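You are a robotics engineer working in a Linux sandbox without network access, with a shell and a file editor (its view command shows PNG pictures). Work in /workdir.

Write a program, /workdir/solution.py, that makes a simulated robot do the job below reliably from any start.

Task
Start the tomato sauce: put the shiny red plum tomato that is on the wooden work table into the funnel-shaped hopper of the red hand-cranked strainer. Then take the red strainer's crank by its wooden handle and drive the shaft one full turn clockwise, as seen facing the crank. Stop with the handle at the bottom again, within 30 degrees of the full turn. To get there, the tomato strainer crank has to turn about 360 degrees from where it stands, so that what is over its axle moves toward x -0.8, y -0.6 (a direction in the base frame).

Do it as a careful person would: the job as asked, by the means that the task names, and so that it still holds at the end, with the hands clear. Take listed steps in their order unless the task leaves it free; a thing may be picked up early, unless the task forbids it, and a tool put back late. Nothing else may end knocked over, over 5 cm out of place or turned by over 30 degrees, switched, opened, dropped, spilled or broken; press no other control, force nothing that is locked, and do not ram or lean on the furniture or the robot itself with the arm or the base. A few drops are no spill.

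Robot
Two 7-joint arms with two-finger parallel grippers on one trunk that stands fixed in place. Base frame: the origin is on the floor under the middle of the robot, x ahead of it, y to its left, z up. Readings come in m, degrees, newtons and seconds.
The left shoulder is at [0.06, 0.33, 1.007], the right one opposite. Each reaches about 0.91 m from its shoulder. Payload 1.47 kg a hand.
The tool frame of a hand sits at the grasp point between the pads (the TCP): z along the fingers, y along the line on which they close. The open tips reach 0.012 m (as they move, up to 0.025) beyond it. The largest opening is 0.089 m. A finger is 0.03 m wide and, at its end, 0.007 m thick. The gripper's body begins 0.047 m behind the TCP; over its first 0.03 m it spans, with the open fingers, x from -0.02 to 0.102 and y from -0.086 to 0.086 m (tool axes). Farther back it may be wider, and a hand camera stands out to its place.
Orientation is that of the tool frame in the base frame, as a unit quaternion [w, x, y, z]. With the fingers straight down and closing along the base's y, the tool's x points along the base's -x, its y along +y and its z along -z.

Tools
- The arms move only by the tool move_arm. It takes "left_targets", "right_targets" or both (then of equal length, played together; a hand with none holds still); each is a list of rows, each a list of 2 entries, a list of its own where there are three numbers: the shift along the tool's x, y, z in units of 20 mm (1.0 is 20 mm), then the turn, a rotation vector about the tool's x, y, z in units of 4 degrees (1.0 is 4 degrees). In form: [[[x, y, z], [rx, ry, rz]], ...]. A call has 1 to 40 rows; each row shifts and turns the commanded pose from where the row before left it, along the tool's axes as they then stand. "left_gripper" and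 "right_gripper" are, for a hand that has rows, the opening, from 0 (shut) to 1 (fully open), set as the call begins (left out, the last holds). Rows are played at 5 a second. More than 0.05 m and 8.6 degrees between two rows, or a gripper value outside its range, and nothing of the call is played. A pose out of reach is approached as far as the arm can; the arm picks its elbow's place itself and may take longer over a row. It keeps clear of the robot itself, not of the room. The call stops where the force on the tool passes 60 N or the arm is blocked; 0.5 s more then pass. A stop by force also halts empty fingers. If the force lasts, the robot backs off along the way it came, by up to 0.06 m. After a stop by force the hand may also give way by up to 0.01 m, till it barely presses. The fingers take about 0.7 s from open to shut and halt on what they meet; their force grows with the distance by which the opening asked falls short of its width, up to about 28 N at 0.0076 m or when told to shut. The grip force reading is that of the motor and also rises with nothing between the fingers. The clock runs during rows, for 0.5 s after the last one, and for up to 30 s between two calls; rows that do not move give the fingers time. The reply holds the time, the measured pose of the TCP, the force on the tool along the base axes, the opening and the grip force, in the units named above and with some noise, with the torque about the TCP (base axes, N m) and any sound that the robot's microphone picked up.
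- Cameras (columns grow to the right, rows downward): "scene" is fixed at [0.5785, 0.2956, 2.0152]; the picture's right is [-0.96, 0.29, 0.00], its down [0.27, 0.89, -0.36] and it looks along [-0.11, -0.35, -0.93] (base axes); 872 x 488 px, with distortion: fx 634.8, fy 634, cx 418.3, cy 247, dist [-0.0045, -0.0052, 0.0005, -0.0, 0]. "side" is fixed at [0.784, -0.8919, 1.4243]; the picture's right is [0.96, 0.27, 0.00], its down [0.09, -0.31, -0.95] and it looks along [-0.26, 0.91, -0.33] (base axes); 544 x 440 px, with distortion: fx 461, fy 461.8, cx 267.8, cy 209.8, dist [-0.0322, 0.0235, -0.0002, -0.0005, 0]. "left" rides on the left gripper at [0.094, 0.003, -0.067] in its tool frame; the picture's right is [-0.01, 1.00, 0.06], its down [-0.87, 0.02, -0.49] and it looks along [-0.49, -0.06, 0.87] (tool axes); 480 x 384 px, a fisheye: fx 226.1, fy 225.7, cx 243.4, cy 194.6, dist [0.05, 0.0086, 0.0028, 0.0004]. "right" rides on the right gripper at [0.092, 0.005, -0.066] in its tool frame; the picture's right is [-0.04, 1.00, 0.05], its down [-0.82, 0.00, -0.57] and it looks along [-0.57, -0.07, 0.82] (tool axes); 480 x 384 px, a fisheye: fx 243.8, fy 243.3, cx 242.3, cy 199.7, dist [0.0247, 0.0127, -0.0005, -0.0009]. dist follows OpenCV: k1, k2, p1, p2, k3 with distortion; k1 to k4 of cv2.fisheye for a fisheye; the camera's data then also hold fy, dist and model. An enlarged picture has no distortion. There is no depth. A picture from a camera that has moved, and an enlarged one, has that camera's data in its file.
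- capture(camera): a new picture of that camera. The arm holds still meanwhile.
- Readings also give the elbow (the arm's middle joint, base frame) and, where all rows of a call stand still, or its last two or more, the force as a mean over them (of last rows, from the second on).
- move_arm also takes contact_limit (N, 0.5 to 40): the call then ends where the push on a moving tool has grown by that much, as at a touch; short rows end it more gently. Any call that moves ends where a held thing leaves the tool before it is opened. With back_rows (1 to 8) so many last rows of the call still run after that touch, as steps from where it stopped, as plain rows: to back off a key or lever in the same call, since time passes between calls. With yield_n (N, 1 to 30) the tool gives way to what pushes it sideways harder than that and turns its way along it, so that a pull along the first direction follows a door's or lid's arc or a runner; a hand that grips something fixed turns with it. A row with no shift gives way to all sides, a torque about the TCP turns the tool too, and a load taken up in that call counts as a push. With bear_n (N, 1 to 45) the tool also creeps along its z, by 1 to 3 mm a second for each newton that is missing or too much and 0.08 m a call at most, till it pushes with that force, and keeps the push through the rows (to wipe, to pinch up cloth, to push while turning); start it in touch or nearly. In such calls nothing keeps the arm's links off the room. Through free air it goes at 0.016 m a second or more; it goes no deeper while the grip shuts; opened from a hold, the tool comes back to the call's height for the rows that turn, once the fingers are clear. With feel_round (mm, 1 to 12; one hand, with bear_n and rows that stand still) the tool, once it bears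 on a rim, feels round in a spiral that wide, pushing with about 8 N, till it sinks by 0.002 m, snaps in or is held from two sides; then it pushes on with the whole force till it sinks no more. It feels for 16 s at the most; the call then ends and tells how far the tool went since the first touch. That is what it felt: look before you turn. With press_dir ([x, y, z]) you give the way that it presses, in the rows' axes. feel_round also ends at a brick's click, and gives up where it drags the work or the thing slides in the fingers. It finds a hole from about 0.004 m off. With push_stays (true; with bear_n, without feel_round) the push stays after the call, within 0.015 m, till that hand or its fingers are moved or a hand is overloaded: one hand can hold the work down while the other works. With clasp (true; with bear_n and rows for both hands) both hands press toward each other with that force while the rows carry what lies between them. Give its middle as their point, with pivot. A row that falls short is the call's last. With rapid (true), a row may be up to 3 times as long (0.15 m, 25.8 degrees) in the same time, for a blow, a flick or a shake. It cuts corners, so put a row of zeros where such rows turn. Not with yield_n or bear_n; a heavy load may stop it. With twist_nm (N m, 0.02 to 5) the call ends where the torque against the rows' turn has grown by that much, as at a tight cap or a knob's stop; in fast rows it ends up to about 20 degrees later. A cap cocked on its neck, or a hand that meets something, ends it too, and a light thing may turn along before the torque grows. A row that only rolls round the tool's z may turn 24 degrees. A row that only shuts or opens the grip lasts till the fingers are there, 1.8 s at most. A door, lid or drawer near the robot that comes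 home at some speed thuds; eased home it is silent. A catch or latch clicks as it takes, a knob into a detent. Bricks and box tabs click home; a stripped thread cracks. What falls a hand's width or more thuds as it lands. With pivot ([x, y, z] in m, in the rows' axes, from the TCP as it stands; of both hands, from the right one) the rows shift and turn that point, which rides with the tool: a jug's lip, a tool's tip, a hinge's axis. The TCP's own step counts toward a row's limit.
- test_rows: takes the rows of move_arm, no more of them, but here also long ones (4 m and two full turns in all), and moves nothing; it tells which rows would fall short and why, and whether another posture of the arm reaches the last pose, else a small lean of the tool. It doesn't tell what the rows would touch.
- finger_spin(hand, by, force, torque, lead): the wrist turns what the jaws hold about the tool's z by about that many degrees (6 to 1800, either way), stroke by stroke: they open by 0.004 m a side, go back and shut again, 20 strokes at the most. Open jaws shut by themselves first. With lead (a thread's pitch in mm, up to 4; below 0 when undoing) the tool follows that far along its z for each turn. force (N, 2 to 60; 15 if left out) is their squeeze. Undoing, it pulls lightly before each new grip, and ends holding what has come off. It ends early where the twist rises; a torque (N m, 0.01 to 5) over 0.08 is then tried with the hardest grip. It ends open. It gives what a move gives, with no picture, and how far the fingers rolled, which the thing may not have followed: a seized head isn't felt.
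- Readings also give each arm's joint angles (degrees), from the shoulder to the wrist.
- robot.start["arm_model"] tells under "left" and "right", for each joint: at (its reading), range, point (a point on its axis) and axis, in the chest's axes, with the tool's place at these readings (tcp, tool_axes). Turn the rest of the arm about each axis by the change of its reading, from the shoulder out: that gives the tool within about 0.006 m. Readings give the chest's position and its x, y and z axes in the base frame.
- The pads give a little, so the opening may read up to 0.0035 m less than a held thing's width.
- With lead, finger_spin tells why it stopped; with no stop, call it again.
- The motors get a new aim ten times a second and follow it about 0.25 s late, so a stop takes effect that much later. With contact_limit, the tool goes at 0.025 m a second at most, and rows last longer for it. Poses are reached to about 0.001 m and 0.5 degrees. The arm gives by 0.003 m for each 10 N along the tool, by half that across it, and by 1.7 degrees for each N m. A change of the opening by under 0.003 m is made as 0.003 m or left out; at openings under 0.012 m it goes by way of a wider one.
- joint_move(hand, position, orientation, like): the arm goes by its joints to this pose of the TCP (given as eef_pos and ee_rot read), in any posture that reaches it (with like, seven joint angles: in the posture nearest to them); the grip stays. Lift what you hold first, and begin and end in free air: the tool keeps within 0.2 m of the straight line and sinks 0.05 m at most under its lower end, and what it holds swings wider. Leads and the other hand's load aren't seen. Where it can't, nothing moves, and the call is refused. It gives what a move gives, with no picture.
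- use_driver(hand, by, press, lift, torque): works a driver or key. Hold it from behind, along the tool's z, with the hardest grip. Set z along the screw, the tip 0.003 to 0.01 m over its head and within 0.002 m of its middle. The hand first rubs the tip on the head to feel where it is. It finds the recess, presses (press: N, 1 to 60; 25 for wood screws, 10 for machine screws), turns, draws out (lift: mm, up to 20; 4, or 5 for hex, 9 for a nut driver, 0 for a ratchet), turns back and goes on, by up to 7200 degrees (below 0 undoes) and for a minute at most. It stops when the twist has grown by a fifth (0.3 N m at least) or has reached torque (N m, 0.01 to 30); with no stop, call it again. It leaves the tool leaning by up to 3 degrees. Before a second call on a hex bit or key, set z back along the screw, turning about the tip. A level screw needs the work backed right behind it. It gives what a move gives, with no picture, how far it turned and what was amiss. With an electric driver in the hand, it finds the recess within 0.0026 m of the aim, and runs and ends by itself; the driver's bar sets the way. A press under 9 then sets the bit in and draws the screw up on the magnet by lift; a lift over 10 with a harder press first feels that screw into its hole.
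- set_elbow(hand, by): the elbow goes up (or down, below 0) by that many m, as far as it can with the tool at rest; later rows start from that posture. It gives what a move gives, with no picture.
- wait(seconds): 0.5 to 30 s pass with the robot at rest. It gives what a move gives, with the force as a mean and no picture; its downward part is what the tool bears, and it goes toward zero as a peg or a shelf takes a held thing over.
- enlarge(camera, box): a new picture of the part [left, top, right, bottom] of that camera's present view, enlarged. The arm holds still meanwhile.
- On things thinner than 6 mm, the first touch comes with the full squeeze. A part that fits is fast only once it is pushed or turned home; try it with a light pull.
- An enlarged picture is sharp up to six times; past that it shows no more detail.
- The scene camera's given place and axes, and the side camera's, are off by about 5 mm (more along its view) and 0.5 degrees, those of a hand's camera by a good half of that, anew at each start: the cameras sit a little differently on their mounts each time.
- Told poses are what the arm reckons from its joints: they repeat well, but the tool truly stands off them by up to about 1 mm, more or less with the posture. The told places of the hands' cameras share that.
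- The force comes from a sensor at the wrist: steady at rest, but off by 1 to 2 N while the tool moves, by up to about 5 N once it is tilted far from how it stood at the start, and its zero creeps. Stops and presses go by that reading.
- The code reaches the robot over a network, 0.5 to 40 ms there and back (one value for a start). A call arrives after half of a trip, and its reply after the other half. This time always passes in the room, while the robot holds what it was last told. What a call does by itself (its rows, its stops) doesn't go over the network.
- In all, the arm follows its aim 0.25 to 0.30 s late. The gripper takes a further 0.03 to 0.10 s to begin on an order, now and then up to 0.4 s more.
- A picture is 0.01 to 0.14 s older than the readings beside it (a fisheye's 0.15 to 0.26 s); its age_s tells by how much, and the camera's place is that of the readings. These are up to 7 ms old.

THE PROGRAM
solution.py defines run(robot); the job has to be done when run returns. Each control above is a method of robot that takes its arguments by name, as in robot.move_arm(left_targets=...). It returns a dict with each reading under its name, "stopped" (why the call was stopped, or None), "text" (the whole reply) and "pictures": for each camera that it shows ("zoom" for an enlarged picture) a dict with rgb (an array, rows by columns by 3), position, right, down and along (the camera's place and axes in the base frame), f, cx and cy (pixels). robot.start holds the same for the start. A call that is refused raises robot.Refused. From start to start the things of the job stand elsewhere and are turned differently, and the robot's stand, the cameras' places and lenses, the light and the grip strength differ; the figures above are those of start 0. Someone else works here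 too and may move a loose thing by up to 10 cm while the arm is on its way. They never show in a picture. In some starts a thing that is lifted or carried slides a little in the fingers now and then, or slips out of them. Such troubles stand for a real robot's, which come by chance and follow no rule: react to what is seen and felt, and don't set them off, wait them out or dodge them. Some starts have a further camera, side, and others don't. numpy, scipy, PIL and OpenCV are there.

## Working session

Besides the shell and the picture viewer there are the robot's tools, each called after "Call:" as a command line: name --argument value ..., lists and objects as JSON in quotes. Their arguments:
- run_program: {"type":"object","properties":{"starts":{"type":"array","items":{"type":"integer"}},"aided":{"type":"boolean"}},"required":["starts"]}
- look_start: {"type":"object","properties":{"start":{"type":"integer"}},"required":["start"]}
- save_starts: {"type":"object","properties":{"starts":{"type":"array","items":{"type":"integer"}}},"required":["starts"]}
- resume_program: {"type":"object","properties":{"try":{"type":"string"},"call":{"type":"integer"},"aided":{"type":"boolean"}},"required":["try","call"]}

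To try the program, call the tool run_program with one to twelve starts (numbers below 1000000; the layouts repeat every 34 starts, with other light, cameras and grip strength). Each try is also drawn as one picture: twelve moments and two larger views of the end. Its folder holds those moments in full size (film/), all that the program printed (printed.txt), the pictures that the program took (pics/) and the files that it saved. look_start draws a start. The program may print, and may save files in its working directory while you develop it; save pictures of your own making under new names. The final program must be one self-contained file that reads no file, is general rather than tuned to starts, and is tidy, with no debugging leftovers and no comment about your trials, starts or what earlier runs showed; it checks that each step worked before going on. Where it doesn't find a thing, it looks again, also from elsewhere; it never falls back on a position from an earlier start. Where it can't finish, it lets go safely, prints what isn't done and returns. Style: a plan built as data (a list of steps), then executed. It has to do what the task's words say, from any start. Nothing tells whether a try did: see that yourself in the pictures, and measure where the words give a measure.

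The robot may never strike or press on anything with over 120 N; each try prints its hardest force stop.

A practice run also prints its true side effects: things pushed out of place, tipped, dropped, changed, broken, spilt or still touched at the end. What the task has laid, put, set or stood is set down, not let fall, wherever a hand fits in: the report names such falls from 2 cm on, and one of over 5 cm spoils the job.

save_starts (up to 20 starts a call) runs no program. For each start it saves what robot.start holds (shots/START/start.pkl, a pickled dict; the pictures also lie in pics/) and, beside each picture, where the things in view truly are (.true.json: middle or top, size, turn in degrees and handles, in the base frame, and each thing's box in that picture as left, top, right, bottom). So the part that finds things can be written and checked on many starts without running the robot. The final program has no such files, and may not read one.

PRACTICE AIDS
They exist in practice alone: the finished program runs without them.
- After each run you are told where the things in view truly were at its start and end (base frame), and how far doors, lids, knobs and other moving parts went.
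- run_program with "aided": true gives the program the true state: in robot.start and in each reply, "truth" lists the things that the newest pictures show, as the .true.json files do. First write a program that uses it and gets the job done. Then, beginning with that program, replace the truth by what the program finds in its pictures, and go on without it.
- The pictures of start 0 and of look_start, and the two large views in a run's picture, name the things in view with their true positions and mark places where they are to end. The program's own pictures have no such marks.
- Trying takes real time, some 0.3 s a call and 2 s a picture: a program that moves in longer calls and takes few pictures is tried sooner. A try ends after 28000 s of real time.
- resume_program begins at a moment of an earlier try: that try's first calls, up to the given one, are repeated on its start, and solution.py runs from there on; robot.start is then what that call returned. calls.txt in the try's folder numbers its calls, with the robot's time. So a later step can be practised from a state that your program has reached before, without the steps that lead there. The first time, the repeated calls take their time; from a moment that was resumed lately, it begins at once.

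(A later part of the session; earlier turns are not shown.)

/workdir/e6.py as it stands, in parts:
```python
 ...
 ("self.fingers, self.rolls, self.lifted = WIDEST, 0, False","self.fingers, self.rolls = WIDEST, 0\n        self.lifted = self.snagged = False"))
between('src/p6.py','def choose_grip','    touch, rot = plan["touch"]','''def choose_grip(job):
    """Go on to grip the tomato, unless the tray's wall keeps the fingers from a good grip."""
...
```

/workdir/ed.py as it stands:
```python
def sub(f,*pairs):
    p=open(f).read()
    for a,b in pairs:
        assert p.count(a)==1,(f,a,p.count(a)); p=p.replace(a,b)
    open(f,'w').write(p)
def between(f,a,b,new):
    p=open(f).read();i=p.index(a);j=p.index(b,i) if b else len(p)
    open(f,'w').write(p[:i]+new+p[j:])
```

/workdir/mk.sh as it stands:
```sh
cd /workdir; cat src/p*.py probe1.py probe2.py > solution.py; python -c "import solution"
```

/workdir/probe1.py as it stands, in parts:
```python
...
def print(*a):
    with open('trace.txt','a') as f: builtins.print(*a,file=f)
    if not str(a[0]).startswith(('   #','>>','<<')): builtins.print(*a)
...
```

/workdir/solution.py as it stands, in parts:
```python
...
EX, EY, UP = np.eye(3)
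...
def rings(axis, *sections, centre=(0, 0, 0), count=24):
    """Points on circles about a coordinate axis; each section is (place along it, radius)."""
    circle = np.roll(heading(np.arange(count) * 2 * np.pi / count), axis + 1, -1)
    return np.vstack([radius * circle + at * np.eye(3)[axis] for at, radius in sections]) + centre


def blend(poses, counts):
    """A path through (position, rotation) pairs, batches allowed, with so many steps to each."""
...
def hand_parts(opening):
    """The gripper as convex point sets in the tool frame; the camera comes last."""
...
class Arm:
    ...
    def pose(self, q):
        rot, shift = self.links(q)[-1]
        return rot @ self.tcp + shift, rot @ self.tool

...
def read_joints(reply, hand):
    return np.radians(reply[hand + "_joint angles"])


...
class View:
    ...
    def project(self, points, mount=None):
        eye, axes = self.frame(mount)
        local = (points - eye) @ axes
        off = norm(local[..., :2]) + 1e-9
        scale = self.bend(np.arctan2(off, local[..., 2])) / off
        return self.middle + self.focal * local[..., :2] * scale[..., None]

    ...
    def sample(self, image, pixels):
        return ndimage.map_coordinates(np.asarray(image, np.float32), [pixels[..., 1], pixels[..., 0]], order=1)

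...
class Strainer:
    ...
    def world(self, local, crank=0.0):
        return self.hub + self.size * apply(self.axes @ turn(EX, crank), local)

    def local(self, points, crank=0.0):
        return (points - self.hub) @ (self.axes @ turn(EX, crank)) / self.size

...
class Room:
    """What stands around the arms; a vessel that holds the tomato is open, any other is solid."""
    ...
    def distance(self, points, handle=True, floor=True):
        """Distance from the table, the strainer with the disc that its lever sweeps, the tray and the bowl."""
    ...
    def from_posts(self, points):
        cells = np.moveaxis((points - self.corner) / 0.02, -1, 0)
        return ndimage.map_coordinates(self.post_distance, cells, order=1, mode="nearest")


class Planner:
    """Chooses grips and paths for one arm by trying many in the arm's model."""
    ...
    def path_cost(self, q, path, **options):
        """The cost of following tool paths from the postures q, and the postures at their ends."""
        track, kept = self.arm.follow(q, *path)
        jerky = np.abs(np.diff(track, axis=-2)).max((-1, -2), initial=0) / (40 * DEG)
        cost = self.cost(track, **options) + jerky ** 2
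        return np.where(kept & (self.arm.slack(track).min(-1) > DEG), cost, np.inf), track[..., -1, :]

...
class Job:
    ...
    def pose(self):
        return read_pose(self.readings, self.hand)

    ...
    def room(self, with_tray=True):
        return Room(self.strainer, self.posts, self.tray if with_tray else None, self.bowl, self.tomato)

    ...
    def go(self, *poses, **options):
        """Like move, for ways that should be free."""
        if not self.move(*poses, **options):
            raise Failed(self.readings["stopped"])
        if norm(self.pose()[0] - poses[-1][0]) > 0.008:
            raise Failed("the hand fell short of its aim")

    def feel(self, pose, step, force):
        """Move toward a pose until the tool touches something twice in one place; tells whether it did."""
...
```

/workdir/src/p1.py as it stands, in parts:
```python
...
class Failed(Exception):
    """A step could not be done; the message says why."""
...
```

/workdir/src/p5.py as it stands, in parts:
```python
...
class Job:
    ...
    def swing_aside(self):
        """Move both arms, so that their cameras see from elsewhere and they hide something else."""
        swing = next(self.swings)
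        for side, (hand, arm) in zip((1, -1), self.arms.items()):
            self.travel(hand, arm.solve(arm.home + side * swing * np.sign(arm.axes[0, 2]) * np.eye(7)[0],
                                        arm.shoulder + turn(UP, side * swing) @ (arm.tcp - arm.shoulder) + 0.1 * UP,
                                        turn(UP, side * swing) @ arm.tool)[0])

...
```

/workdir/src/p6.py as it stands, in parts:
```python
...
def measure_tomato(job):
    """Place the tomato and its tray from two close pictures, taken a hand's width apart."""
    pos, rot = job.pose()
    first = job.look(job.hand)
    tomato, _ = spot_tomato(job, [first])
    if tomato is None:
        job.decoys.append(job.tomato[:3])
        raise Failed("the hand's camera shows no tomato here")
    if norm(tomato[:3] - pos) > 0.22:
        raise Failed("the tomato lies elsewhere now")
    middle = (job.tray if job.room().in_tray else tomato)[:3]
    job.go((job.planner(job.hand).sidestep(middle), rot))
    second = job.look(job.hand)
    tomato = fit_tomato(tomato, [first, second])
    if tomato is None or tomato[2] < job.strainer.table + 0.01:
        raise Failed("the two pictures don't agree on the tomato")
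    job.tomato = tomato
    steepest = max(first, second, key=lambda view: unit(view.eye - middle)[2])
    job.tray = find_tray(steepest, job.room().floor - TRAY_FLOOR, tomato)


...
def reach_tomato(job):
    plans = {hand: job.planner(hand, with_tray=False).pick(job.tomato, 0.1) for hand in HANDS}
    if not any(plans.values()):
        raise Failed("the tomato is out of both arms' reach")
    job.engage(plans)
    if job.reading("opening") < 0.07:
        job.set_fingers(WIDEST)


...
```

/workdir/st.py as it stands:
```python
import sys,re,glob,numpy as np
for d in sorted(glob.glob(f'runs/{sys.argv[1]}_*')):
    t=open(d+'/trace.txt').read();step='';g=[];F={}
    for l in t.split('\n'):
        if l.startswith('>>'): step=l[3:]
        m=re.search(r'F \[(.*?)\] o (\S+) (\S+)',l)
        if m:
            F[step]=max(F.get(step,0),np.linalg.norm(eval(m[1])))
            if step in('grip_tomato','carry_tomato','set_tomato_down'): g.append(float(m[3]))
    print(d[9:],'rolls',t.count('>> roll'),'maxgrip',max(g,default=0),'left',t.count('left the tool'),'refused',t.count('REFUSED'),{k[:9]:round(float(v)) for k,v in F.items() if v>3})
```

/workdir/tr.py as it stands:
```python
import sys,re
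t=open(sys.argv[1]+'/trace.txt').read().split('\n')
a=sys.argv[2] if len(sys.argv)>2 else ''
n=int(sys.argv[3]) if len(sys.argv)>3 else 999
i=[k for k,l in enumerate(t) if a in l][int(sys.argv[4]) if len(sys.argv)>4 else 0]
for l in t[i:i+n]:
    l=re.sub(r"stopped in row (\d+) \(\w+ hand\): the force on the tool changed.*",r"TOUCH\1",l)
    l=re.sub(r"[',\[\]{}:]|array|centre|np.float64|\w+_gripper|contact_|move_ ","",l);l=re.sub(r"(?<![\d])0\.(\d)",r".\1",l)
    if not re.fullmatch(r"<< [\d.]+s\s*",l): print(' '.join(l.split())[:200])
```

Call:
run_program --starts '[221,238,239,240,241,242,243,245,247,248,250,251]'

```text
start 221: the program ran to its end; ended at 177 s after 86 calls; force stops 0; side effects: none; picture: runs/021_start221/film.png
truly, at the start (base frame, m): plum tomato middle [0.883, -0.323, 0.884], turned -133.0 degrees; tomato strainer hopper top [0.515, 0.065, 1.068], turned 43.0 degrees; tomato strainer crank middle [0.446, 0.14, 0.95], turned to 0.0 degrees (shut 0.0, open 360.0)
truly, at the end (base frame, m): plum tomato middle [0.514, 0.06, 1.089], turned -43.0 degrees; tomato strainer hopper top [0.515, 0.065, 1.068], turned 43.0 degrees; tomato strainer crank middle [0.449, 0.143, 0.95], turned to 363.3 degrees (shut 0.0, open 360.0)
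truly, parts that move: tomato strainer crank turns from 0 (shut) to 360 (open) degrees: 0 at the start, 0 to 363.4 on the way, 363.3 at the end; nutcracker lever turns from 0 (shut) to 85 (open) degrees: -0 at the start, -0 to -0 on the way, -0 at the end
The tomato is in the hopper and the crank has made one full turn.

start 238: the program ran to its end; ended at 158 s after 84 calls; force stops 0; side effects: none; picture: runs/021_start238/film.png
truly, at the start (base frame, m): plum tomato middle [0.828, -0.204, 0.881], turned -136.0 degrees; tomato strainer hopper top [0.513, 0.083, 1.066], turned 39.0 degrees; tomato strainer crank middle [0.448, 0.162, 0.948], turned to 0.0 degrees (shut 0.0, open 360.0)
truly, at the end (base frame, m): plum tomato middle [0.518, 0.087, 1.085], turned -68.0 degrees; tomato strainer hopper top [0.513, 0.083, 1.066], turned 39.0 degrees; tomato strainer crank middle [0.45, 0.164, 0.948], turned to 361.7 degrees (shut 0.0, open 360.0)
truly, parts that move: tomato strainer crank turns from 0 (shut) to 360 (open) degrees: 0 at the start, 0 to 361.7 on the way, 361.7 at the end; nutcracker lever turns from 0 (shut) to 85 (open) degrees: -0 at the start, -0 to -0 on the way, -0 at the end
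The tomato is in the hopper and the crank has made one full turn.

start 239: the program ran to its end; ended at 185 s after 99 calls; force stops 0; side effects: none; picture: runs/021_start239/film.png
truly, at the start (base frame, m): plum tomato middle [0.847, -0.235, 0.884], turned -141.0 degrees; tomato strainer hopper top [0.48, 0.134, 1.07], turned 46.0 degrees; tomato strainer crank middle [0.407, 0.206, 0.952], turned to 0.0 degrees (shut 0.0, open 360.0)
truly, at the end (base frame, m): plum tomato middle [0.472, 0.135, 1.087], turned -33.0 degrees; tomato strainer hopper top [0.48, 0.134, 1.07], turned 46.0 degrees; tomato strainer crank middle [0.409, 0.208, 0.952], turned to 361.9 degrees (shut 0.0, open 360.0)
truly, parts that move: tomato strainer crank turns from 0 (shut) to 360 (open) degrees: 0 at the start, -0.2 to 362 on the way, 361.9 at the end; nutcracker lever turns from 0 (shut) to 85 (open) degrees: -0 at the start, -0 to -0 on the way, -0 at the end
The tomato is in the hopper and the crank has made one full turn.

start 240: the program ran to its end; ended at 163 s after 85 calls; force stops 0; side effects: none; picture: runs/021_start240/film.png
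truly, at the start (base frame, m): plum tomato middle [0.742, -0.082, 0.878], turned -126.0 degrees; tomato strainer hopper top [0.466, 0.164, 1.064], turned 49.0 degrees; tomato strainer crank middle [0.389, 0.231, 0.946], turned to 0.0 degrees (shut 0.0, open 360.0)
truly, at the end (base frame, m): plum tomato middle [0.466, 0.165, 1.083], turned -43.0 degrees; tomato strainer hopper top [0.466, 0.164, 1.064], turned 49.0 degrees; tomato strainer crank middle [0.393, 0.235, 0.946], turned to 363.4 degrees (shut 0.0, open 360.0)
truly, parts that move: tomato strainer crank turns from 0 (shut) to 360 (open) degrees: 0 at the start, 0 to 363.4 on the way, 363.4 at the end; nutcracker lever turns from 0 (shut) to 85 (open) degrees: -0 at the start, -0 to -0 on the way, -0 at the end
The tomato is in the hopper and the crank has made one full turn.

start 241: the program ran to its end; ended at 186 s after 101 calls; force stops 0; side effects: none; picture: runs/021_start241/film.png
truly, at the start (base frame, m): plum tomato middle [0.802, -0.24, 0.882], turned -145.0 degrees; tomato strainer hopper top [0.47, 0.122, 1.067], turned 44.0 degrees; tomato strainer crank middle [0.4, 0.196, 0.949], turned to 0.0 degrees (shut 0.0, open 360.0)
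truly, at the end (base frame, m): plum tomato middle [0.476, 0.125, 1.086], turned -51.0 degrees; tomato strainer hopper top [0.47, 0.122, 1.067], turned 44.0 degrees; tomato strainer crank middle [0.401, 0.198, 0.949], turned to 361.7 degrees (shut 0.0, open 360.0)
truly, parts that move: tomato strainer crank turns from 0 (shut) to 360 (open) degrees: 0 at the start, 0 to 361.7 on the way, 361.7 at the end; nutcracker lever turns from 0 (shut) to 85 (open) degrees: -0 at the start, -0 to -0 on the way, -0 at the end
The tomato is in the hopper and the crank has made one full turn.

start 242: the program ran to its end; ended at 160 s after 87 calls; force stops 0; side effects: none; picture: runs/021_start242/film.png
truly, at the start (base frame, m): plum tomato middle [0.73, -0.159, 0.877], turned -132.0 degrees; tomato strainer hopper top [0.471, 0.114, 1.064], turned 46.0 degrees; tomato strainer crank middle [0.398, 0.186, 0.945], turned to 0.0 degrees (shut 0.0, open 360.0)
truly, at the end (base frame, m): plum tomato middle [0.475, 0.116, 1.082], turned -49.0 degrees; tomato strainer hopper top [0.471, 0.114, 1.064], turned 46.0 degrees; tomato strainer crank middle [0.4, 0.188, 0.945], turned to 362.2 degrees (shut 0.0, open 360.0)
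truly, parts that move: tomato strainer crank turns from 0 (shut) to 360 (open) degrees: 0 at the start, 0 to 362.2 on the way, 362.2 at the end; nutcracker lever turns from 0 (shut) to 85 (open) degrees: -0 at the start, -0 to -0 on the way, -0 at the end
The tomato is in the hopper and the crank has made one full turn.

start 243: the program ran to its end; ended at 159 s after 85 calls; force stops 0; side effects: none; picture: runs/021_start243/film.png
truly, at the start (base frame, m): plum tomato middle [0.729, -0.556, 0.878], turned -145.0 degrees; tomato strainer hopper top [0.373, -0.103, 1.064], turned 38.0 degrees; tomato strainer crank middle [0.309, -0.023, 0.946], turned to 0.0 degrees (shut 0.0, open 360.0)
truly, at the end (base frame, m): plum tomato middle [0.375, -0.103, 1.083], turned -131.0 degrees; tomato strainer hopper top [0.373, -0.103, 1.064], turned 38.0 degrees; tomato strainer crank middle [0.313, -0.02, 0.946], turned to 363.6 degrees (shut 0.0, open 360.0); sauce bowl middle [0.468, -0.313, 0.9], turned 61.0 degrees
truly, parts that move: tomato strainer crank turns from 0 (shut) to 360 (open) degrees: 0 at the start, -0.2 to 363.6 on the way, 363.6 at the end; nutcracker lever turns from 0 (shut) to 85 (open) degrees: -0 at the start, -0 to -0 on the way, -0 at the end
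The tomato is in the hopper and the crank has made one full turn.

start 245: the program ran to its end; ended at 178 s after 99 calls; force stops 0; side effects: none; picture: runs/021_start245/film.png
truly, at the start (base frame, m): plum tomato middle [0.76, 0.487, 0.892], turned -47.0 degrees; tomato strainer hopper top [0.459, 0.186, 1.078], turned 128.0 degrees; tomato strainer crank middle [0.379, 0.123, 0.959], turned to 0.0 degrees (shut 0.0, open 360.0); nutcracker lever middle [0.31, 0.451, 1.041], turned to -0.0 degrees (shut 0.0, open 85.0)
truly, at the end (base frame, m): plum tomato middle [0.454, 0.183, 1.095], turned -20.0 degrees; tomato strainer hopper top [0.459, 0.186, 1.078], turned 128.0 degrees; tomato strainer crank middle [0.377, 0.126, 0.96], turned to 362.7 degrees (shut 0.0, open 360.0); nutcracker lever middle [0.31, 0.451, 1.041], turned to -0.0 degrees (shut 0.0, open 85.0)
truly, parts that move: tomato strainer crank turns from 0 (shut) to 360 (open) degrees: 0 at the start, 0 to 362.7 on the way, 362.7 at the end; nutcracker lever turns from 0 (shut) to 85 (open) degrees: -0 at the start, -0 to -0 on the way, -0 at the end
The tomato is in the hopper and the crank has made one full turn.

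start 247: the program ran to its end; ended at 161 s after 84 calls; force stops 0; side effects: none; picture: runs/021_start247/film.png
truly, at the start (base frame, m): plum tomato middle [0.904, -0.335, 0.891], turned -134.0 degrees; tomato strainer hopper top [0.508, 0.083, 1.077], turned 44.0 degrees; tomato strainer crank middle [0.437, 0.157, 0.959], turned to 0.0 degrees (shut 0.0, open 360.0)
truly, at the end (base frame, m): plum tomato middle [0.502, 0.076, 1.096], turned -60.0 degrees; tomato strainer hopper top [0.508, 0.083, 1.077], turned 44.0 degrees; tomato strainer crank middle [0.439, 0.158, 0.959], turned to 361.4 degrees (shut 0.0, open 360.0)
truly, parts that move: tomato strainer crank turns from 0 (shut) to 360 (open) degrees: 0 at the start, -0.4 to 361.4 on the way, 361.4 at the end; nutcracker lever turns from 0 (shut) to 85 (open) degrees: -0 at the start, -0 to -0 on the way, -0 at the end
The tomato is in the hopper and the crank has made one full turn.

start 248: the program ran to its end; ended at 160 s after 86 calls; force stops 0; side effects: none; picture: runs/021_start248/film.png
truly, at the start (base frame, m): plum tomato middle [0.88, -0.165, 0.876], turned -130.0 degrees; tomato strainer hopper top [0.523, 0.154, 1.061], turned 50.0 degrees; tomato strainer crank middle [0.445, 0.22, 0.942], turned to 0.0 degrees (shut 0.0, open 360.0)
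truly, at the end (base frame, m): plum tomato middle [0.523, 0.148, 1.08], turned -57.0 degrees; tomato strainer hopper top [0.523, 0.154, 1.061], turned 50.0 degrees; tomato strainer crank middle [0.446, 0.222, 0.942], turned to 361.4 degrees (shut 0.0, open 360.0)
truly, parts that move: tomato strainer crank turns from 0 (shut) to 360 (open) degrees: 0 at the start, -0.2 to 361.4 on the way, 361.4 at the end; nutcracker lever turns from 0 (shut) to 85 (open) degrees: -0 at the start, -0 to -0 on the way, -0 at the end
The tomato is in the hopper and the crank has made one full turn.

start 250: the program ran to its end; ended at 147 s after 82 calls; force stops 0; side effects: none; picture: runs/021_start250/film.png
truly, at the start (base frame, m): plum tomato middle [0.407, -0.791, 0.882], turned -173.0 degrees; tomato strainer hopper top [0.436, -0.273, 1.067], turned -1.0 degrees; tomato strainer crank middle [0.438, -0.171, 0.949], turned to 0.0 degrees (shut 0.0, open 360.0)
truly, at the end (base frame, m): plum tomato middle [0.437, -0.277, 1.085], turned -172.0 degrees; tomato strainer hopper top [0.436, -0.273, 1.067], turned -1.0 degrees; tomato strainer crank middle [0.443, -0.171, 0.949], turned to 363.7 degrees (shut 0.0, open 360.0)
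truly, parts that move: tomato strainer crank turns from 0 (shut) to 360 (open) degrees: 0 at the start, 0 to 363.7 on the way, 363.7 at the end; nutcracker lever turns from 0 (shut) to 85 (open) degrees: -0 at the start, -0 to -0 on the way, -0 at the end
The tomato is in the hopper and the crank has made one full turn.

start 251: the program ran to its end; ended at 152 s after 85 calls; force stops 0; side effects: none; picture: runs/021_start251/film.png
truly, at the start (base frame, m): plum tomato middle [0.509, -0.748, 0.878], turned -175.0 degrees; tomato strainer hopper top [0.464, -0.241, 1.062], turned 7.0 degrees; tomato strainer crank middle [0.452, -0.139, 0.944], turned to 0.0 degrees (shut 0.0, open 360.0)
truly, at the end (base frame, m): plum tomato middle [0.464, -0.244, 1.083], turned 176.0 degrees; tomato strainer hopper top [0.464, -0.241, 1.062], turned 7.0 degrees; tomato strainer crank middle [0.453, -0.139, 0.944], turned to 360.9 degrees (shut 0.0, open 360.0)
truly, parts that move: tomato strainer crank turns from 0 (shut) to 360 (open) degrees: 0 at the start, -0.1 to 360.9 on the way, 360.9 at the end; nutcracker lever turns from 0 (shut) to 85 (open) degrees: -0 at the start, -0 to -0 on the way, -0 at the end
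The tomato is in the hopper and the crank has made one full turn.
```

```bash
cd /workdir && python st.py 021; python tr.py runs/021_start221 reach_handle 40
```

```text
start221 rolls 0 maxgrip 10.0 left 0 refused 1 {'turn_cran': 12}
start238 rolls 0 maxgrip 9.5 left 0 refused 0 {'turn_cran': 5}
start239 rolls 1 maxgrip 9.9 left 0 refused 0 {'roll_toma': 3, 'carry_tom': 3, 'set_tomat': 4, 'turn_cran': 5}
start240 rolls 0 maxgrip 8.8 left 0 refused 0 {'turn_cran': 7}
start241 rolls 1 maxgrip 8.9 left 0 refused 0 {'turn_cran': 5}
start242 rolls 0 maxgrip 12.0 left 1 refused 0 {'turn_cran': 5}
start243 rolls 0 maxgrip 8.5 left 0 refused 0 {'turn_cran': 8}
start245 rolls 1 maxgrip 13.0 left 0 refused 0 {'turn_cran': 8}
start247 rolls 0 maxgrip 8.5 left 0 refused 0 {'reach_tom': 4, 'measure_t': 3, 'grip_toma': 4, 'turn_cran': 6}
start248 rolls 0 maxgrip 10.0 left 0 refused 0 {'turn_cran': 5}
start250 rolls 0 maxgrip 9.7 left 0 refused 0 {'turn_cran': 8}
start251 rolls 0 maxgrip 11.6 left 0 refused 0 {'turn_cran': 5}
>> reach_handle
# 42 joint r 93.5 .3434 -.2529 1.3256 F .4 .5 -.6 o .0888 .1 q 17 -12 -1 65 0 126 135
# 43 joint l 96.8 .3797 .3687 1.082 F 1.1 .4 .1 o .0888 .1 q 2 -3 -27 105 22 113 -16
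# 44 joint l 100.1 .4419 .2433 .9882 F 1.0 -.1 .1 o .0888 .1 q -6 -4 -6 128 47 84 114
<< 1.7s cost 2.00
>> enclose_handle
# 45 l 101.7 .4424 .2434 .9895 F 1.2 -.1 .1 o .0547 .2 q -6 -4 -6 128 47 84 114 .055
# 47 capture left
# 48 l 105.0 .4367 .1933 .9462 F .8 -.6 .4 o .0547 .1 q -3 -3 -2 134 52 75 113
# 49 l 107.3 .4335 .1586 .9198 F 1.2 -.4 .1 o .0547 .0 q 0 -1 0 136 57 68 111 limit 5
<< .8s .4705 .116 1.0349 5.4576 .0045 1.0001
>> turn_crank
# 50 l 108.0 .4318 .1578 .9201 F 1.3 -.2 .3 o .0547 .1 q 0 -1 0 137 57 68 111
# 51 l 109.5 .4323 .158 .9206 F .9 -.1 3.7 o .0248 21.7 q 0 -1 0 137 57 68 111 .0
# 52 l 112.7 .5035 .2244 .9798 F -9.6 -4.8 4.6 o .0248 21.9 q -2 -21 15 148 30 21 117
# 53 l 114.4 .5035 .2244 .9798 F -.1 -1.3 .2 o .0424 .1 q -2 -21 15 148 30 21 117 .042
# 54 l 116.9 .5059 .2271 .9788 F 1.2 -.4 .5 o .0424 .0 q -6 6 -3 116 49 82 116
# 55 l 118.3 .5049 .2261 .9796 F -1.5 -1.3 2.1 o .0253 22.2 q -6 6 -3 116 50 82 116 .0
# 56 l 121.4 .5034 .2248 1.0927 F -3.7 -1.7 -2.6 o .0253 22.1 q -4 -28 13 135 21 41 125
# 57 l 123.6 .5033 .2248 1.0928 F -.3 -1.8 .4 o .0424 .1 q -4 -28 13 135 21 41 125 .042
# 58 l 125.9 .5046 .2261 1.0947 F 1.3 -.5 .3 o .0424 .1 q -5 1 -5 106 48 93 127
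# 59 l 127.4 .5056 .2264 1.0944 F 3.6 .9 .3 o .0253 22.0 q -5 1 -5 106 48 93 127 .0
# 60 l 130.6 .4314 .1572 1.1533 F -1.2 2.2 4.7 o .0253 22.2 q -3 -41 20 132 20 53 138
# 61 l 132.3 .4314 .1572 1.1533 F -.1 -1.0 .6 o .0424 .0 q -3 -41 20 132 20 53 138 .042
# 62 l 134.7 .4323 .1569 1.1509 F 1.0 -.2 .1 o .0424 .2 q 0 -15 -3 115 50 91 138
# 63 l 136.0 .4325 .1572 1.1499 F 1.8 .6 .3 o .0248 22.3 q 0 -14 -3 115 50 91 138 .0
# 64 l 139.1 .3572 .0872 1.0914 F -.8 -6.4 2.8 o .0248 22.0 q 0 -53 33 144 28 50 146
# 65 l 140.9 .3572 .0871 1.0913 F -.3 -1.1 .7 o .0424 .0 q 0 -53 33 144 28 50 146 .042
# 66 l 143.2 .3576 .0898 1.0891 F 1.1 .0 .1 o .0424 .2 q 6 -28 3 137 55 78 138
# 67 l 144.8 .356 .0884 1.0899 F -2.7 -2.2 2.7 o .0248 21.8 q 6 -28 3 136 55 78 138 .0
# 68 l 147.9 .3586 .0906 .9736 F -5.9 -3.1 .8 o .0248 21.7 q 2 -48 43 159 39 30 142
# 69 l 149.6 .3586 .0907 .9734 F -.5 -.9 .6 o .0424 .0 q 2 -48 43 159 39 30 143 .042
# 70 l 152.0 .36 .0917 .9742 F 1.8 -.1 .1 o .0424 .0 q 6 -20 5 147 61 67 123
# 71 l 153.5 .36 .0919 .9739 F 1.6 .0 .4 o .0248 21.6 q 6 -20 5 147 61 67 123 .0
# 72 l 156.6 .4344 .1611 .922 F -3.7 1.2 4.4 o .0248 22.0 q 0 -25 31 160 43 10 122
# 73 l 158.4 .4344 .1611 .922 F -.3 -1.2 .4 o .0424 .0 q 0 -25 31 160 43 10 122 .042
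>> leave_handle
# 74 l 159.7 .4344 .1611 .922 F -.3 -1.3 .4 o .0552 .1 q 0 -25 31 160 43 10 122 .055
# 75 l 164.7 .3788 .1844 1.0112 F -.3 -.8 .4 o .0552 .0 q -1 -55 25 161 34 41 128 limit 10
```

```bash
cd /workdir && export OMP_NUM_THREADS=1 && python - <<'E'
from ed import *
sub('src/p6.py',
('''        raise Failed("the tomato is out of both arms' reach")
''','''        job.decoys.append(job.tomato[:3])
        job.swing_aside()
        raise Failed("the tomato is out of both arms' reach")
'''))
E
sh mk.sh
```

```text
(no output)
```

Call:
run_program --starts '[249,252,253,254,255,256,257,258,259,260,261,262]'

```text
start 249: the program ran to its end; ended at 165 s after 87 calls; force stops 0; side effects: none; picture: runs/022_start249/film.png
truly, at the start (base frame, m): plum tomato middle [0.902, -0.183, 0.889], turned -127.0 degrees; tomato strainer hopper top [0.52, 0.167, 1.074], turned 50.0 degrees; tomato strainer crank middle [0.442, 0.232, 0.956], turned to 0.0 degrees (shut 0.0, open 360.0)
truly, at the end (base frame, m): plum tomato middle [0.521, 0.155, 1.092], turned -54.0 degrees; tomato strainer hopper top [0.52, 0.167, 1.074], turned 50.0 degrees; tomato strainer crank middle [0.444, 0.236, 0.956], turned to 362.8 degrees (shut 0.0, open 360.0)
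truly, parts that move: tomato strainer crank turns from 0 (shut) to 360 (open) degrees: 0 at the start, 0 to 362.8 on the way, 362.8 at the end; nutcracker lever turns from 0 (shut) to 85 (open) degrees: -0 at the start, -0 to -0 on the way, -0 at the end
The tomato is in the hopper and the crank has made one full turn.

start 252: the program ran to its end; ended at 153 s after 84 calls; force stops 0; side effects: none; picture: runs/022_start252/film.png
truly, at the start (base frame, m): plum tomato middle [0.374, -0.89, 0.874], turned 180.0 degrees; tomato strainer hopper top [0.428, -0.272, 1.06], turned -2.0 degrees; tomato strainer crank middle [0.432, -0.17, 0.942], turned to 0.0 degrees (shut 0.0, open 360.0)
truly, at the end (base frame, m): plum tomato middle [0.425, -0.275, 1.079], turned -171.0 degrees; tomato strainer hopper top [0.428, -0.272, 1.06], turned -2.0 degrees; tomato strainer crank middle [0.434, -0.17, 0.942], turned to 361.9 degrees (shut 0.0, open 360.0)
truly, parts that move: tomato strainer crank turns from 0 (shut) to 360 (open) degrees: 0 at the start, -0.7 to 361.9 on the way, 361.9 at the end; nutcracker lever turns from 0 (shut) to 85 (open) degrees: -0 at the start, -0 to -0 on the way, -0 at the end
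The tomato is in the hopper and the crank has made one full turn.

start 253: the program ran to its end; ended at 171 s after 88 calls; force stops 0; side effects: none; picture: runs/022_start253/film.png
truly, at the start (base frame, m): plum tomato middle [0.831, -0.14, 0.883], turned -134.0 degrees; tomato strainer hopper top [0.473, 0.181, 1.069], turned 51.0 degrees; tomato strainer crank middle [0.394, 0.246, 0.951], turned to 0.0 degrees (shut 0.0, open 360.0)
truly, at the end (base frame, m): plum tomato middle [0.478, 0.188, 1.088], turned -41.0 degrees; tomato strainer hopper top [0.473, 0.181, 1.069], turned 51.0 degrees; tomato strainer crank middle [0.396, 0.249, 0.951], turned to 362.4 degrees (shut 0.0, open 360.0)
truly, parts that move: tomato strainer crank turns from 0 (shut) to 360 (open) degrees: 0 at the start, 0 to 362.4 on the way, 362.4 at the end; nutcracker lever turns from 0 (shut) to 85 (open) degrees: -0 at the start, -0 to -0 on the way, -0 at the end
The tomato is in the hopper and the crank has made one full turn.

start 254: the program ran to its end; ended at 183 s after 100 calls; force stops 0; side effects: none; picture: runs/022_start254/film.png
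truly, at the start (base frame, m): plum tomato middle [0.521, -0.663, 0.892], turned -175.0 degrees; tomato strainer hopper top [0.466, -0.217, 1.077], turned 1.0 degrees; tomato strainer crank middle [0.464, -0.114, 0.959], turned to 0.0 degrees (shut 0.0, open 360.0)
truly, at the end (base frame, m): plum tomato middle [0.468, -0.224, 1.096], turned -164.0 degrees; tomato strainer hopper top [0.466, -0.217, 1.077], turned 1.0 degrees; tomato strainer crank middle [0.468, -0.114, 0.959], turned to 362.4 degrees (shut 0.0, open 360.0)
truly, parts that move: tomato strainer crank turns from 0 (shut) to 360 (open) degrees: 0 at the start, 0 to 362.5 on the way, 362.4 at the end; nutcracker lever turns from 0 (shut) to 85 (open) degrees: -0 at the start, -0 to -0 on the way, -0 at the end
The tomato is in the hopper and the crank has made one full turn.

start 255: the program ran to its end; ended at 165 s after 87 calls; force stops 0; side effects: none; picture: runs/022_start255/film.png
truly, at the start (base frame, m): plum tomato middle [0.883, -0.323, 0.884], turned -133.0 degrees; tomato strainer hopper top [0.515, 0.065, 1.068], turned 43.0 degrees; tomato strainer crank middle [0.446, 0.14, 0.95], turned to 0.0 degrees (shut 0.0, open 360.0)
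truly, at the end (base frame, m): plum tomato middle [0.511, 0.06, 1.087], turned -47.0 degrees; tomato strainer hopper top [0.515, 0.065, 1.068], turned 43.0 degrees; tomato strainer crank middle [0.449, 0.143, 0.95], turned to 363.6 degrees (shut 0.0, open 360.0)
truly, parts that move: tomato strainer crank turns from 0 (shut) to 360 (open) degrees: 0 at the start, 0 to 363.6 on the way, 363.6 at the end; nutcracker lever turns from 0 (shut) to 85 (open) degrees: -0 at the start, -0 to -0 on the way, -0 at the end
The tomato is in the hopper and the crank has made one full turn.

start 256: the program ran to its end; ended at 158 s after 86 calls; force stops 0; side effects: none; picture: runs/022_start256/film.png
truly, at the start (base frame, m): plum tomato middle [0.745, -0.113, 0.885], turned -134.0 degrees; tomato strainer hopper top [0.477, 0.13, 1.071], turned 47.0 degrees; tomato strainer crank middle [0.402, 0.199, 0.953], turned to 0.0 degrees (shut 0.0, open 360.0)
truly, at the end (base frame, m): plum tomato middle [0.486, 0.135, 1.089], turned -56.0 degrees; tomato strainer hopper top [0.477, 0.13, 1.071], turned 47.0 degrees; tomato strainer crank middle [0.404, 0.201, 0.953], turned to 361.7 degrees (shut 0.0, open 360.0)
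truly, parts that move: tomato strainer crank turns from 0 (shut) to 360 (open) degrees: 0 at the start, 0 to 361.8 on the way, 361.7 at the end; nutcracker lever turns from 0 (shut) to 85 (open) degrees: -0 at the start, -0 to -0 on the way, -0 at the end
The tomato is in the hopper and the crank has made one full turn.

start 257: the program ran to its end; ended at 204 s after 115 calls; force stops 0; side effects: none; picture: runs/022_start257/film.png
truly, at the start (base frame, m): plum tomato middle [0.542, -0.547, 0.875], turned -175.0 degrees; tomato strainer hopper top [0.478, -0.187, 1.061], turned 7.0 degrees; tomato strainer crank middle [0.466, -0.086, 0.942], turned to 0.0 degrees (shut 0.0, open 360.0)
truly, at the end (base frame, m): plum tomato middle [0.48, -0.195, 1.078], turned -167.0 degrees; tomato strainer hopper top [0.478, -0.187, 1.061], turned 7.0 degrees; tomato strainer crank middle [0.469, -0.085, 0.942], turned to 362.2 degrees (shut 0.0, open 360.0)
truly, parts that move: tomato strainer crank turns from 0 (shut) to 360 (open) degrees: 0 at the start, -0.4 to 362.2 on the way, 362.2 at the end; nutcracker lever turns from 0 (shut) to 85 (open) degrees: -0 at the start, -0 to -0 on the way, -0 at the end
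The tomato is in the hopper and the crank has made one full turn.

start 258: the program ran to its end; ended at 159 s after 85 calls; force stops 0; side effects: none; picture: runs/022_start258/film.png
truly, at the start (base frame, m): plum tomato middle [0.778, -0.098, 0.874], turned -126.0 degrees; tomato strainer hopper top [0.484, 0.147, 1.06], turned 47.0 degrees; tomato strainer crank middle [0.409, 0.216, 0.942], turned to 0.0 degrees (shut 0.0, open 360.0)
truly, at the end (base frame, m): plum tomato middle [0.486, 0.152, 1.079], turned -57.0 degrees; tomato strainer hopper top [0.484, 0.147, 1.06], turned 47.0 degrees; tomato strainer crank middle [0.411, 0.218, 0.942], turned to 361.8 degrees (shut 0.0, open 360.0)
truly, parts that move: tomato strainer crank turns from 0 (shut) to 360 (open) degrees: 0 at the start, -0.2 to 361.8 on the way, 361.8 at the end; nutcracker lever turns from 0 (shut) to 85 (open) degrees: -0 at the start, -0 to -0 on the way, -0 at the end
The tomato is in the hopper and the crank has made one full turn.

start 259: the program ran to its end; ended at 160 s after 86 calls; force stops 0; side effects: none; picture: runs/022_start259/film.png
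truly, at the start (base frame, m): plum tomato middle [0.748, -0.312, 0.884], turned -139.0 degrees; tomato strainer hopper top [0.438, -0.011, 1.068], turned 38.0 degrees; tomato strainer crank middle [0.375, 0.069, 0.95], turned to 0.0 degrees (shut 0.0, open 360.0)
truly, at the end (base frame, m): plum tomato middle [0.439, -0.014, 1.087], turned -139.0 degrees; tomato strainer hopper top [0.438, -0.011, 1.068], turned 38.0 degrees; tomato strainer crank middle [0.377, 0.071, 0.95], turned to 362.4 degrees (shut 0.0, open 360.0)
truly, parts that move: tomato strainer crank turns from 0 (shut) to 360 (open) degrees: 0 at the start, 0 to 362.4 on the way, 362.4 at the end; nutcracker lever turns from 0 (shut) to 85 (open) degrees: -0 at the start, -0 to -0 on the way, -0 at the end
The tomato is in the hopper and the crank has made one full turn.

start 260: the program ran to its end; ended at 191 s after 100 calls; force stops 0; side effects: none; picture: runs/022_start260/film.png
truly, at the start (base frame, m): plum tomato middle [0.745, -0.386, 0.875], turned -141.0 degrees; tomato strainer hopper top [0.399, 0.026, 1.06], turned 39.0 degrees; tomato strainer crank middle [0.334, 0.105, 0.942], turned to 0.0 degrees (shut 0.0, open 360.0)
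truly, at the end (base frame, m): plum tomato middle [0.397, 0.025, 1.08], turned -133.0 degrees; tomato strainer hopper top [0.399, 0.026, 1.06], turned 39.0 degrees; tomato strainer crank middle [0.336, 0.107, 0.942], turned to 361.7 degrees (shut 0.0, open 360.0)
truly, parts that move: tomato strainer crank turns from 0 (shut) to 360 (open) degrees: 0 at the start, -0.1 to 361.8 on the way, 361.7 at the end; nutcracker lever turns from 0 (shut) to 85 (open) degrees: -0 at the start, -0 to -0 on the way, -0 at the end
The tomato is in the hopper and the crank has made one full turn.

start 261: the program ran to its end; ended at 158 s after 84 calls; force stops 0; side effects: none; picture: runs/022_start261/film.png
truly, at the start (base frame, m): plum tomato middle [0.845, -0.33, 0.881], turned -125.0 degrees; tomato strainer hopper top [0.401, 0.039, 1.066], turned 51.0 degrees; tomato strainer crank middle [0.321, 0.102, 0.948], turned to 0.0 degrees (shut 0.0, open 360.0)
truly, at the end (base frame, m): plum tomato middle [0.392, 0.038, 1.086], turned -74.0 degrees; tomato strainer hopper top [0.401, 0.039, 1.066], turned 51.0 degrees; tomato strainer crank middle [0.324, 0.105, 0.948], turned to 362.4 degrees (shut 0.0, open 360.0)
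truly, parts that move: tomato strainer crank turns from 0 (shut) to 360 (open) degrees: 0 at the start, 0 to 362.4 on the way, 362.4 at the end; nutcracker lever turns from 0 (shut) to 85 (open) degrees: -0 at the start, -0 to -0 on the way, -0 at the end
The tomato is in the hopper and the crank has made one full turn.

start 262: the program ran to its end; ended at 43 s after 34 calls; force stops 0; side effects: none; picture: runs/022_start262/film.png
truly, at the start (base frame, m): plum tomato middle [1.291, 0.047, 0.877], turned -92.0 degrees; tomato strainer hopper top [0.683, 0.056, 1.061], turned 89.0 degrees; tomato strainer crank middle [0.581, 0.058, 0.943], turned to 0.0 degrees (shut 0.0, open 360.0)
truly, at the end (base frame, m): plum tomato middle [1.291, 0.047, 0.877], turned -92.0 degrees; tomato strainer hopper top [0.683, 0.056, 1.061], turned 89.0 degrees; tomato strainer crank middle [0.581, 0.058, 0.943], turned to 0.0 degrees (shut 0.0, open 360.0)
truly, parts that move: tomato strainer crank turns from 0 (shut) to 360 (open) degrees: 0 at the start, 0 to 0 on the way, 0 at the end
Could not reach over the tomato: the tomato is out of both arms' reach
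Could not reach over the tomato: the tomato is out of both arms' reach
Could not reach over the tomato: the tomato is out of both arms' reach
Could not reach over the tomato: the tomato is out of both arms' reach
Not done: reach over the tomato; measure the tomato; choose a grip; roll the tomato off the tray's wall; grip the tomato; carry the tomato to the hopper; set the tomato down in the hopper; see the tomato lie in the hopper; find the handle; reach for the handle; put the fingers round the handle; turn the crank once; leave the handle at the bottom; take the hands away.
```

```bash
cd /workdir && python st.py 022
```

```text
start249 rolls 0 maxgrip 10.1 left 0 refused 0 {'turn_cran': 7}
start252 rolls 0 maxgrip 9.6 left 0 refused 0 {'set_tomat': 3, 'turn_cran': 7}
start253 rolls 0 maxgrip 10.4 left 0 refused 0 {'turn_cran': 9}
start254 rolls 1 maxgrip 11.4 left 1 refused 0 {'turn_cran': 8}
start255 rolls 0 maxgrip 10.2 left 1 refused 0 {'turn_cran': 5}
start256 rolls 0 maxgrip 9.8 left 0 refused 0 {'turn_cran': 7}
start257 rolls 2 maxgrip 10.2 left 0 refused 0 {'turn_cran': 6}
start258 rolls 0 maxgrip 10.9 left 0 refused 0 {'turn_cran': 8}
start259 rolls 0 maxgrip 10.0 left 0 refused 0 {'turn_cran': 6}
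start260 rolls 1 maxgrip 9.0 left 0 refused 0 {'turn_cran': 8}
start261 rolls 0 maxgrip 9.3 left 0 refused 0 {'turn_cran': 6}
start262 rolls 0 maxgrip 0 left 0 refused 0 {}
```

```bash
cd /workdir && grep -H "Could not" runs/*/printed.txt | sed 's/runs\///; s/\/printed.txt//' | cut -c1-170 | sort | uniq -c | head -60
```

```text
      3 009_start0:Could not grip the handle: the hand fell short of its aim
      1 009_start0:Could not grip the handle: the handle is not between the fingers
      2 009_start0:Could not turn the crank once: the hand fell short of its aim
      4 009_start19:Could not grip the handle: the handle is not between the fingers
      1 009_start19:Could not turn the crank once: the hand fell short of its aim
      4 009_start29:Could not grip the handle: the handle is not between the fingers
      2 009_start29:Could not grip the tomato: a finger met something on the way down
      1 009_start29:Could not make room for the fingers: the tomato is no longer where it was measured
      1 009_start29:Could not turn the crank once: the hand fell short of its aim
      1 009_start33:Could not grip the handle: stopped in row 3 (left hand): the force on the tool changed by as much as was asked; the commanded pose now lies on the row's line,
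      1 009_start33:Could not grip the handle: stopped in row 4 (left hand): the force on the tool changed by as much as was asked; the commanded pose now lies on the row's line,
      2 009_start33:Could not grip the handle: the hand fell short of its aim
      1 009_start33:Could not grip the tomato: a finger met something on the way down
      2 009_start33:Could not turn the crank once: the hand fell short of its aim
      1 011_start0:Could not carry the tomato to the hopper: stopped in row 5 (right hand): the held thing left the tool; the commanded pose is now the measured one
      1 011_start0:Could not make room for the fingers: the fingertips didn't meet the tomato
      1 011_start7:Could not carry the tomato to the hopper: stopped in row 15 (left hand): the held thing left the tool; the commanded pose is now the measured one
      1 011_start7:Could not carry the tomato to the hopper: stopped in row 3 (left hand): the held thing left the tool; the commanded pose is now the measured one
      1 011_start7:Could not carry the tomato to the hopper: the tomato has left the fingers
      1 011_start7:Could not grip the tomato: a finger met something on the way down
      4 011_start7:Could not reach over the tomato: the tomato is out of both arms' reach
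      1 011_start9:Could not grip the tomato: a finger met something on the way down
      1 012_start1:Could not grip the tomato: a finger met something on the way down
      1 012_start3:Could not grip the tomato: a finger met something on the way down
      1 013_start2:Could not carry the tomato to the hopper: the tomato has left the fingers
      2 016_start216:Could not grip the tomato: a finger met something on the way down
      2 016_start217:Could not grip the tomato: a finger met something on the way down
      1 016_start220:Could not find the tomato: the tomato is not in the pictures
      1 016_start220:Could not see the tomato lie in the hopper: the hand's camera doesn't show it there
      4 017_start221:Could not reach over the tomato: it found no way there; nothing moved
      1 020_start221:Could not turn the crank once: the hand fell short of its aim
      4 020_start228:Could not reach over the tomato: the tomato is out of both arms' reach
      4 022_start262:Could not reach over the tomato: the tomato is out of both arms' reach
```

```bash
cd /workdir && cat > probe6.py <<'E'
_carry=carry_tomato;_staged=[]
def carry_tomato(job):
    if _staged: return _carry(job)
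    _staged.append(1)
    pos,rot=job.pose();S=job.strainer;v=[x for x in job.strainer_views if x.camera=='scene'][0]
    rng=np.random.default_rng(int(abs(pos[0])*1e5));room=Room(S,job.posts,job.tray,job.bowl,None);arm=job.arms[job.hand]
    r,g,b=np.moveaxis(v.rgb,-1,0);wood=v.free&(np.abs(v.red)<0.2)&(g>1.25*b+8)&(r>0.3*np.percentile(r,95))
    shape=np.vstack(hand_parts(.06))@rot.T;up=pos+0.13*UP
    for _ in range(3000):
        p=S.world(np.array([rng.uniform(.1,.65),rng.uniform(-.08,.22),0]));p[2]=pos[2]
        ring=rings(2,(0,.02),(0,.045))+[p[0],p[1],S.table]
        if v.sample(wood,v.project(ring)).mean()<.97: continue
        d=room.distance(p+shape,floor=False).min()
        if not .012<d<.04: continue
        path=blend([(pos,rot),(up,rot),(p+.13*UP,rot),(p+.03*UP,rot)],(4,6,3))
        pl=Planner(arm,None,room)
        c,_=pl.path_cost(read_joints(job.readings,job.hand),(path[0][2:],path[1][2:]),wanted=.01)
        if np.isfinite(c) and room.from_posts(p+shape).min()>.04: break
    else:
        print('no staging place');return _carry(job)
    print('staging at',S.local(p))
    job.lifted=True;job.go((up,rot),(p+.13*UP,rot),(p+.015*UP,rot),step=.015);job.feel((p-.015*UP,rot),step=.002,force=2.5)
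    raise Failed('staged elsewhere')
PLAN=[(n,carry_tomato if f is _carry else f,b) for n,f,b in PLAN]
E
cat src/p*.py probe1.py probe6.py probe2.py > solution.py; python -c "import solution"
```

```text
(no output)
```

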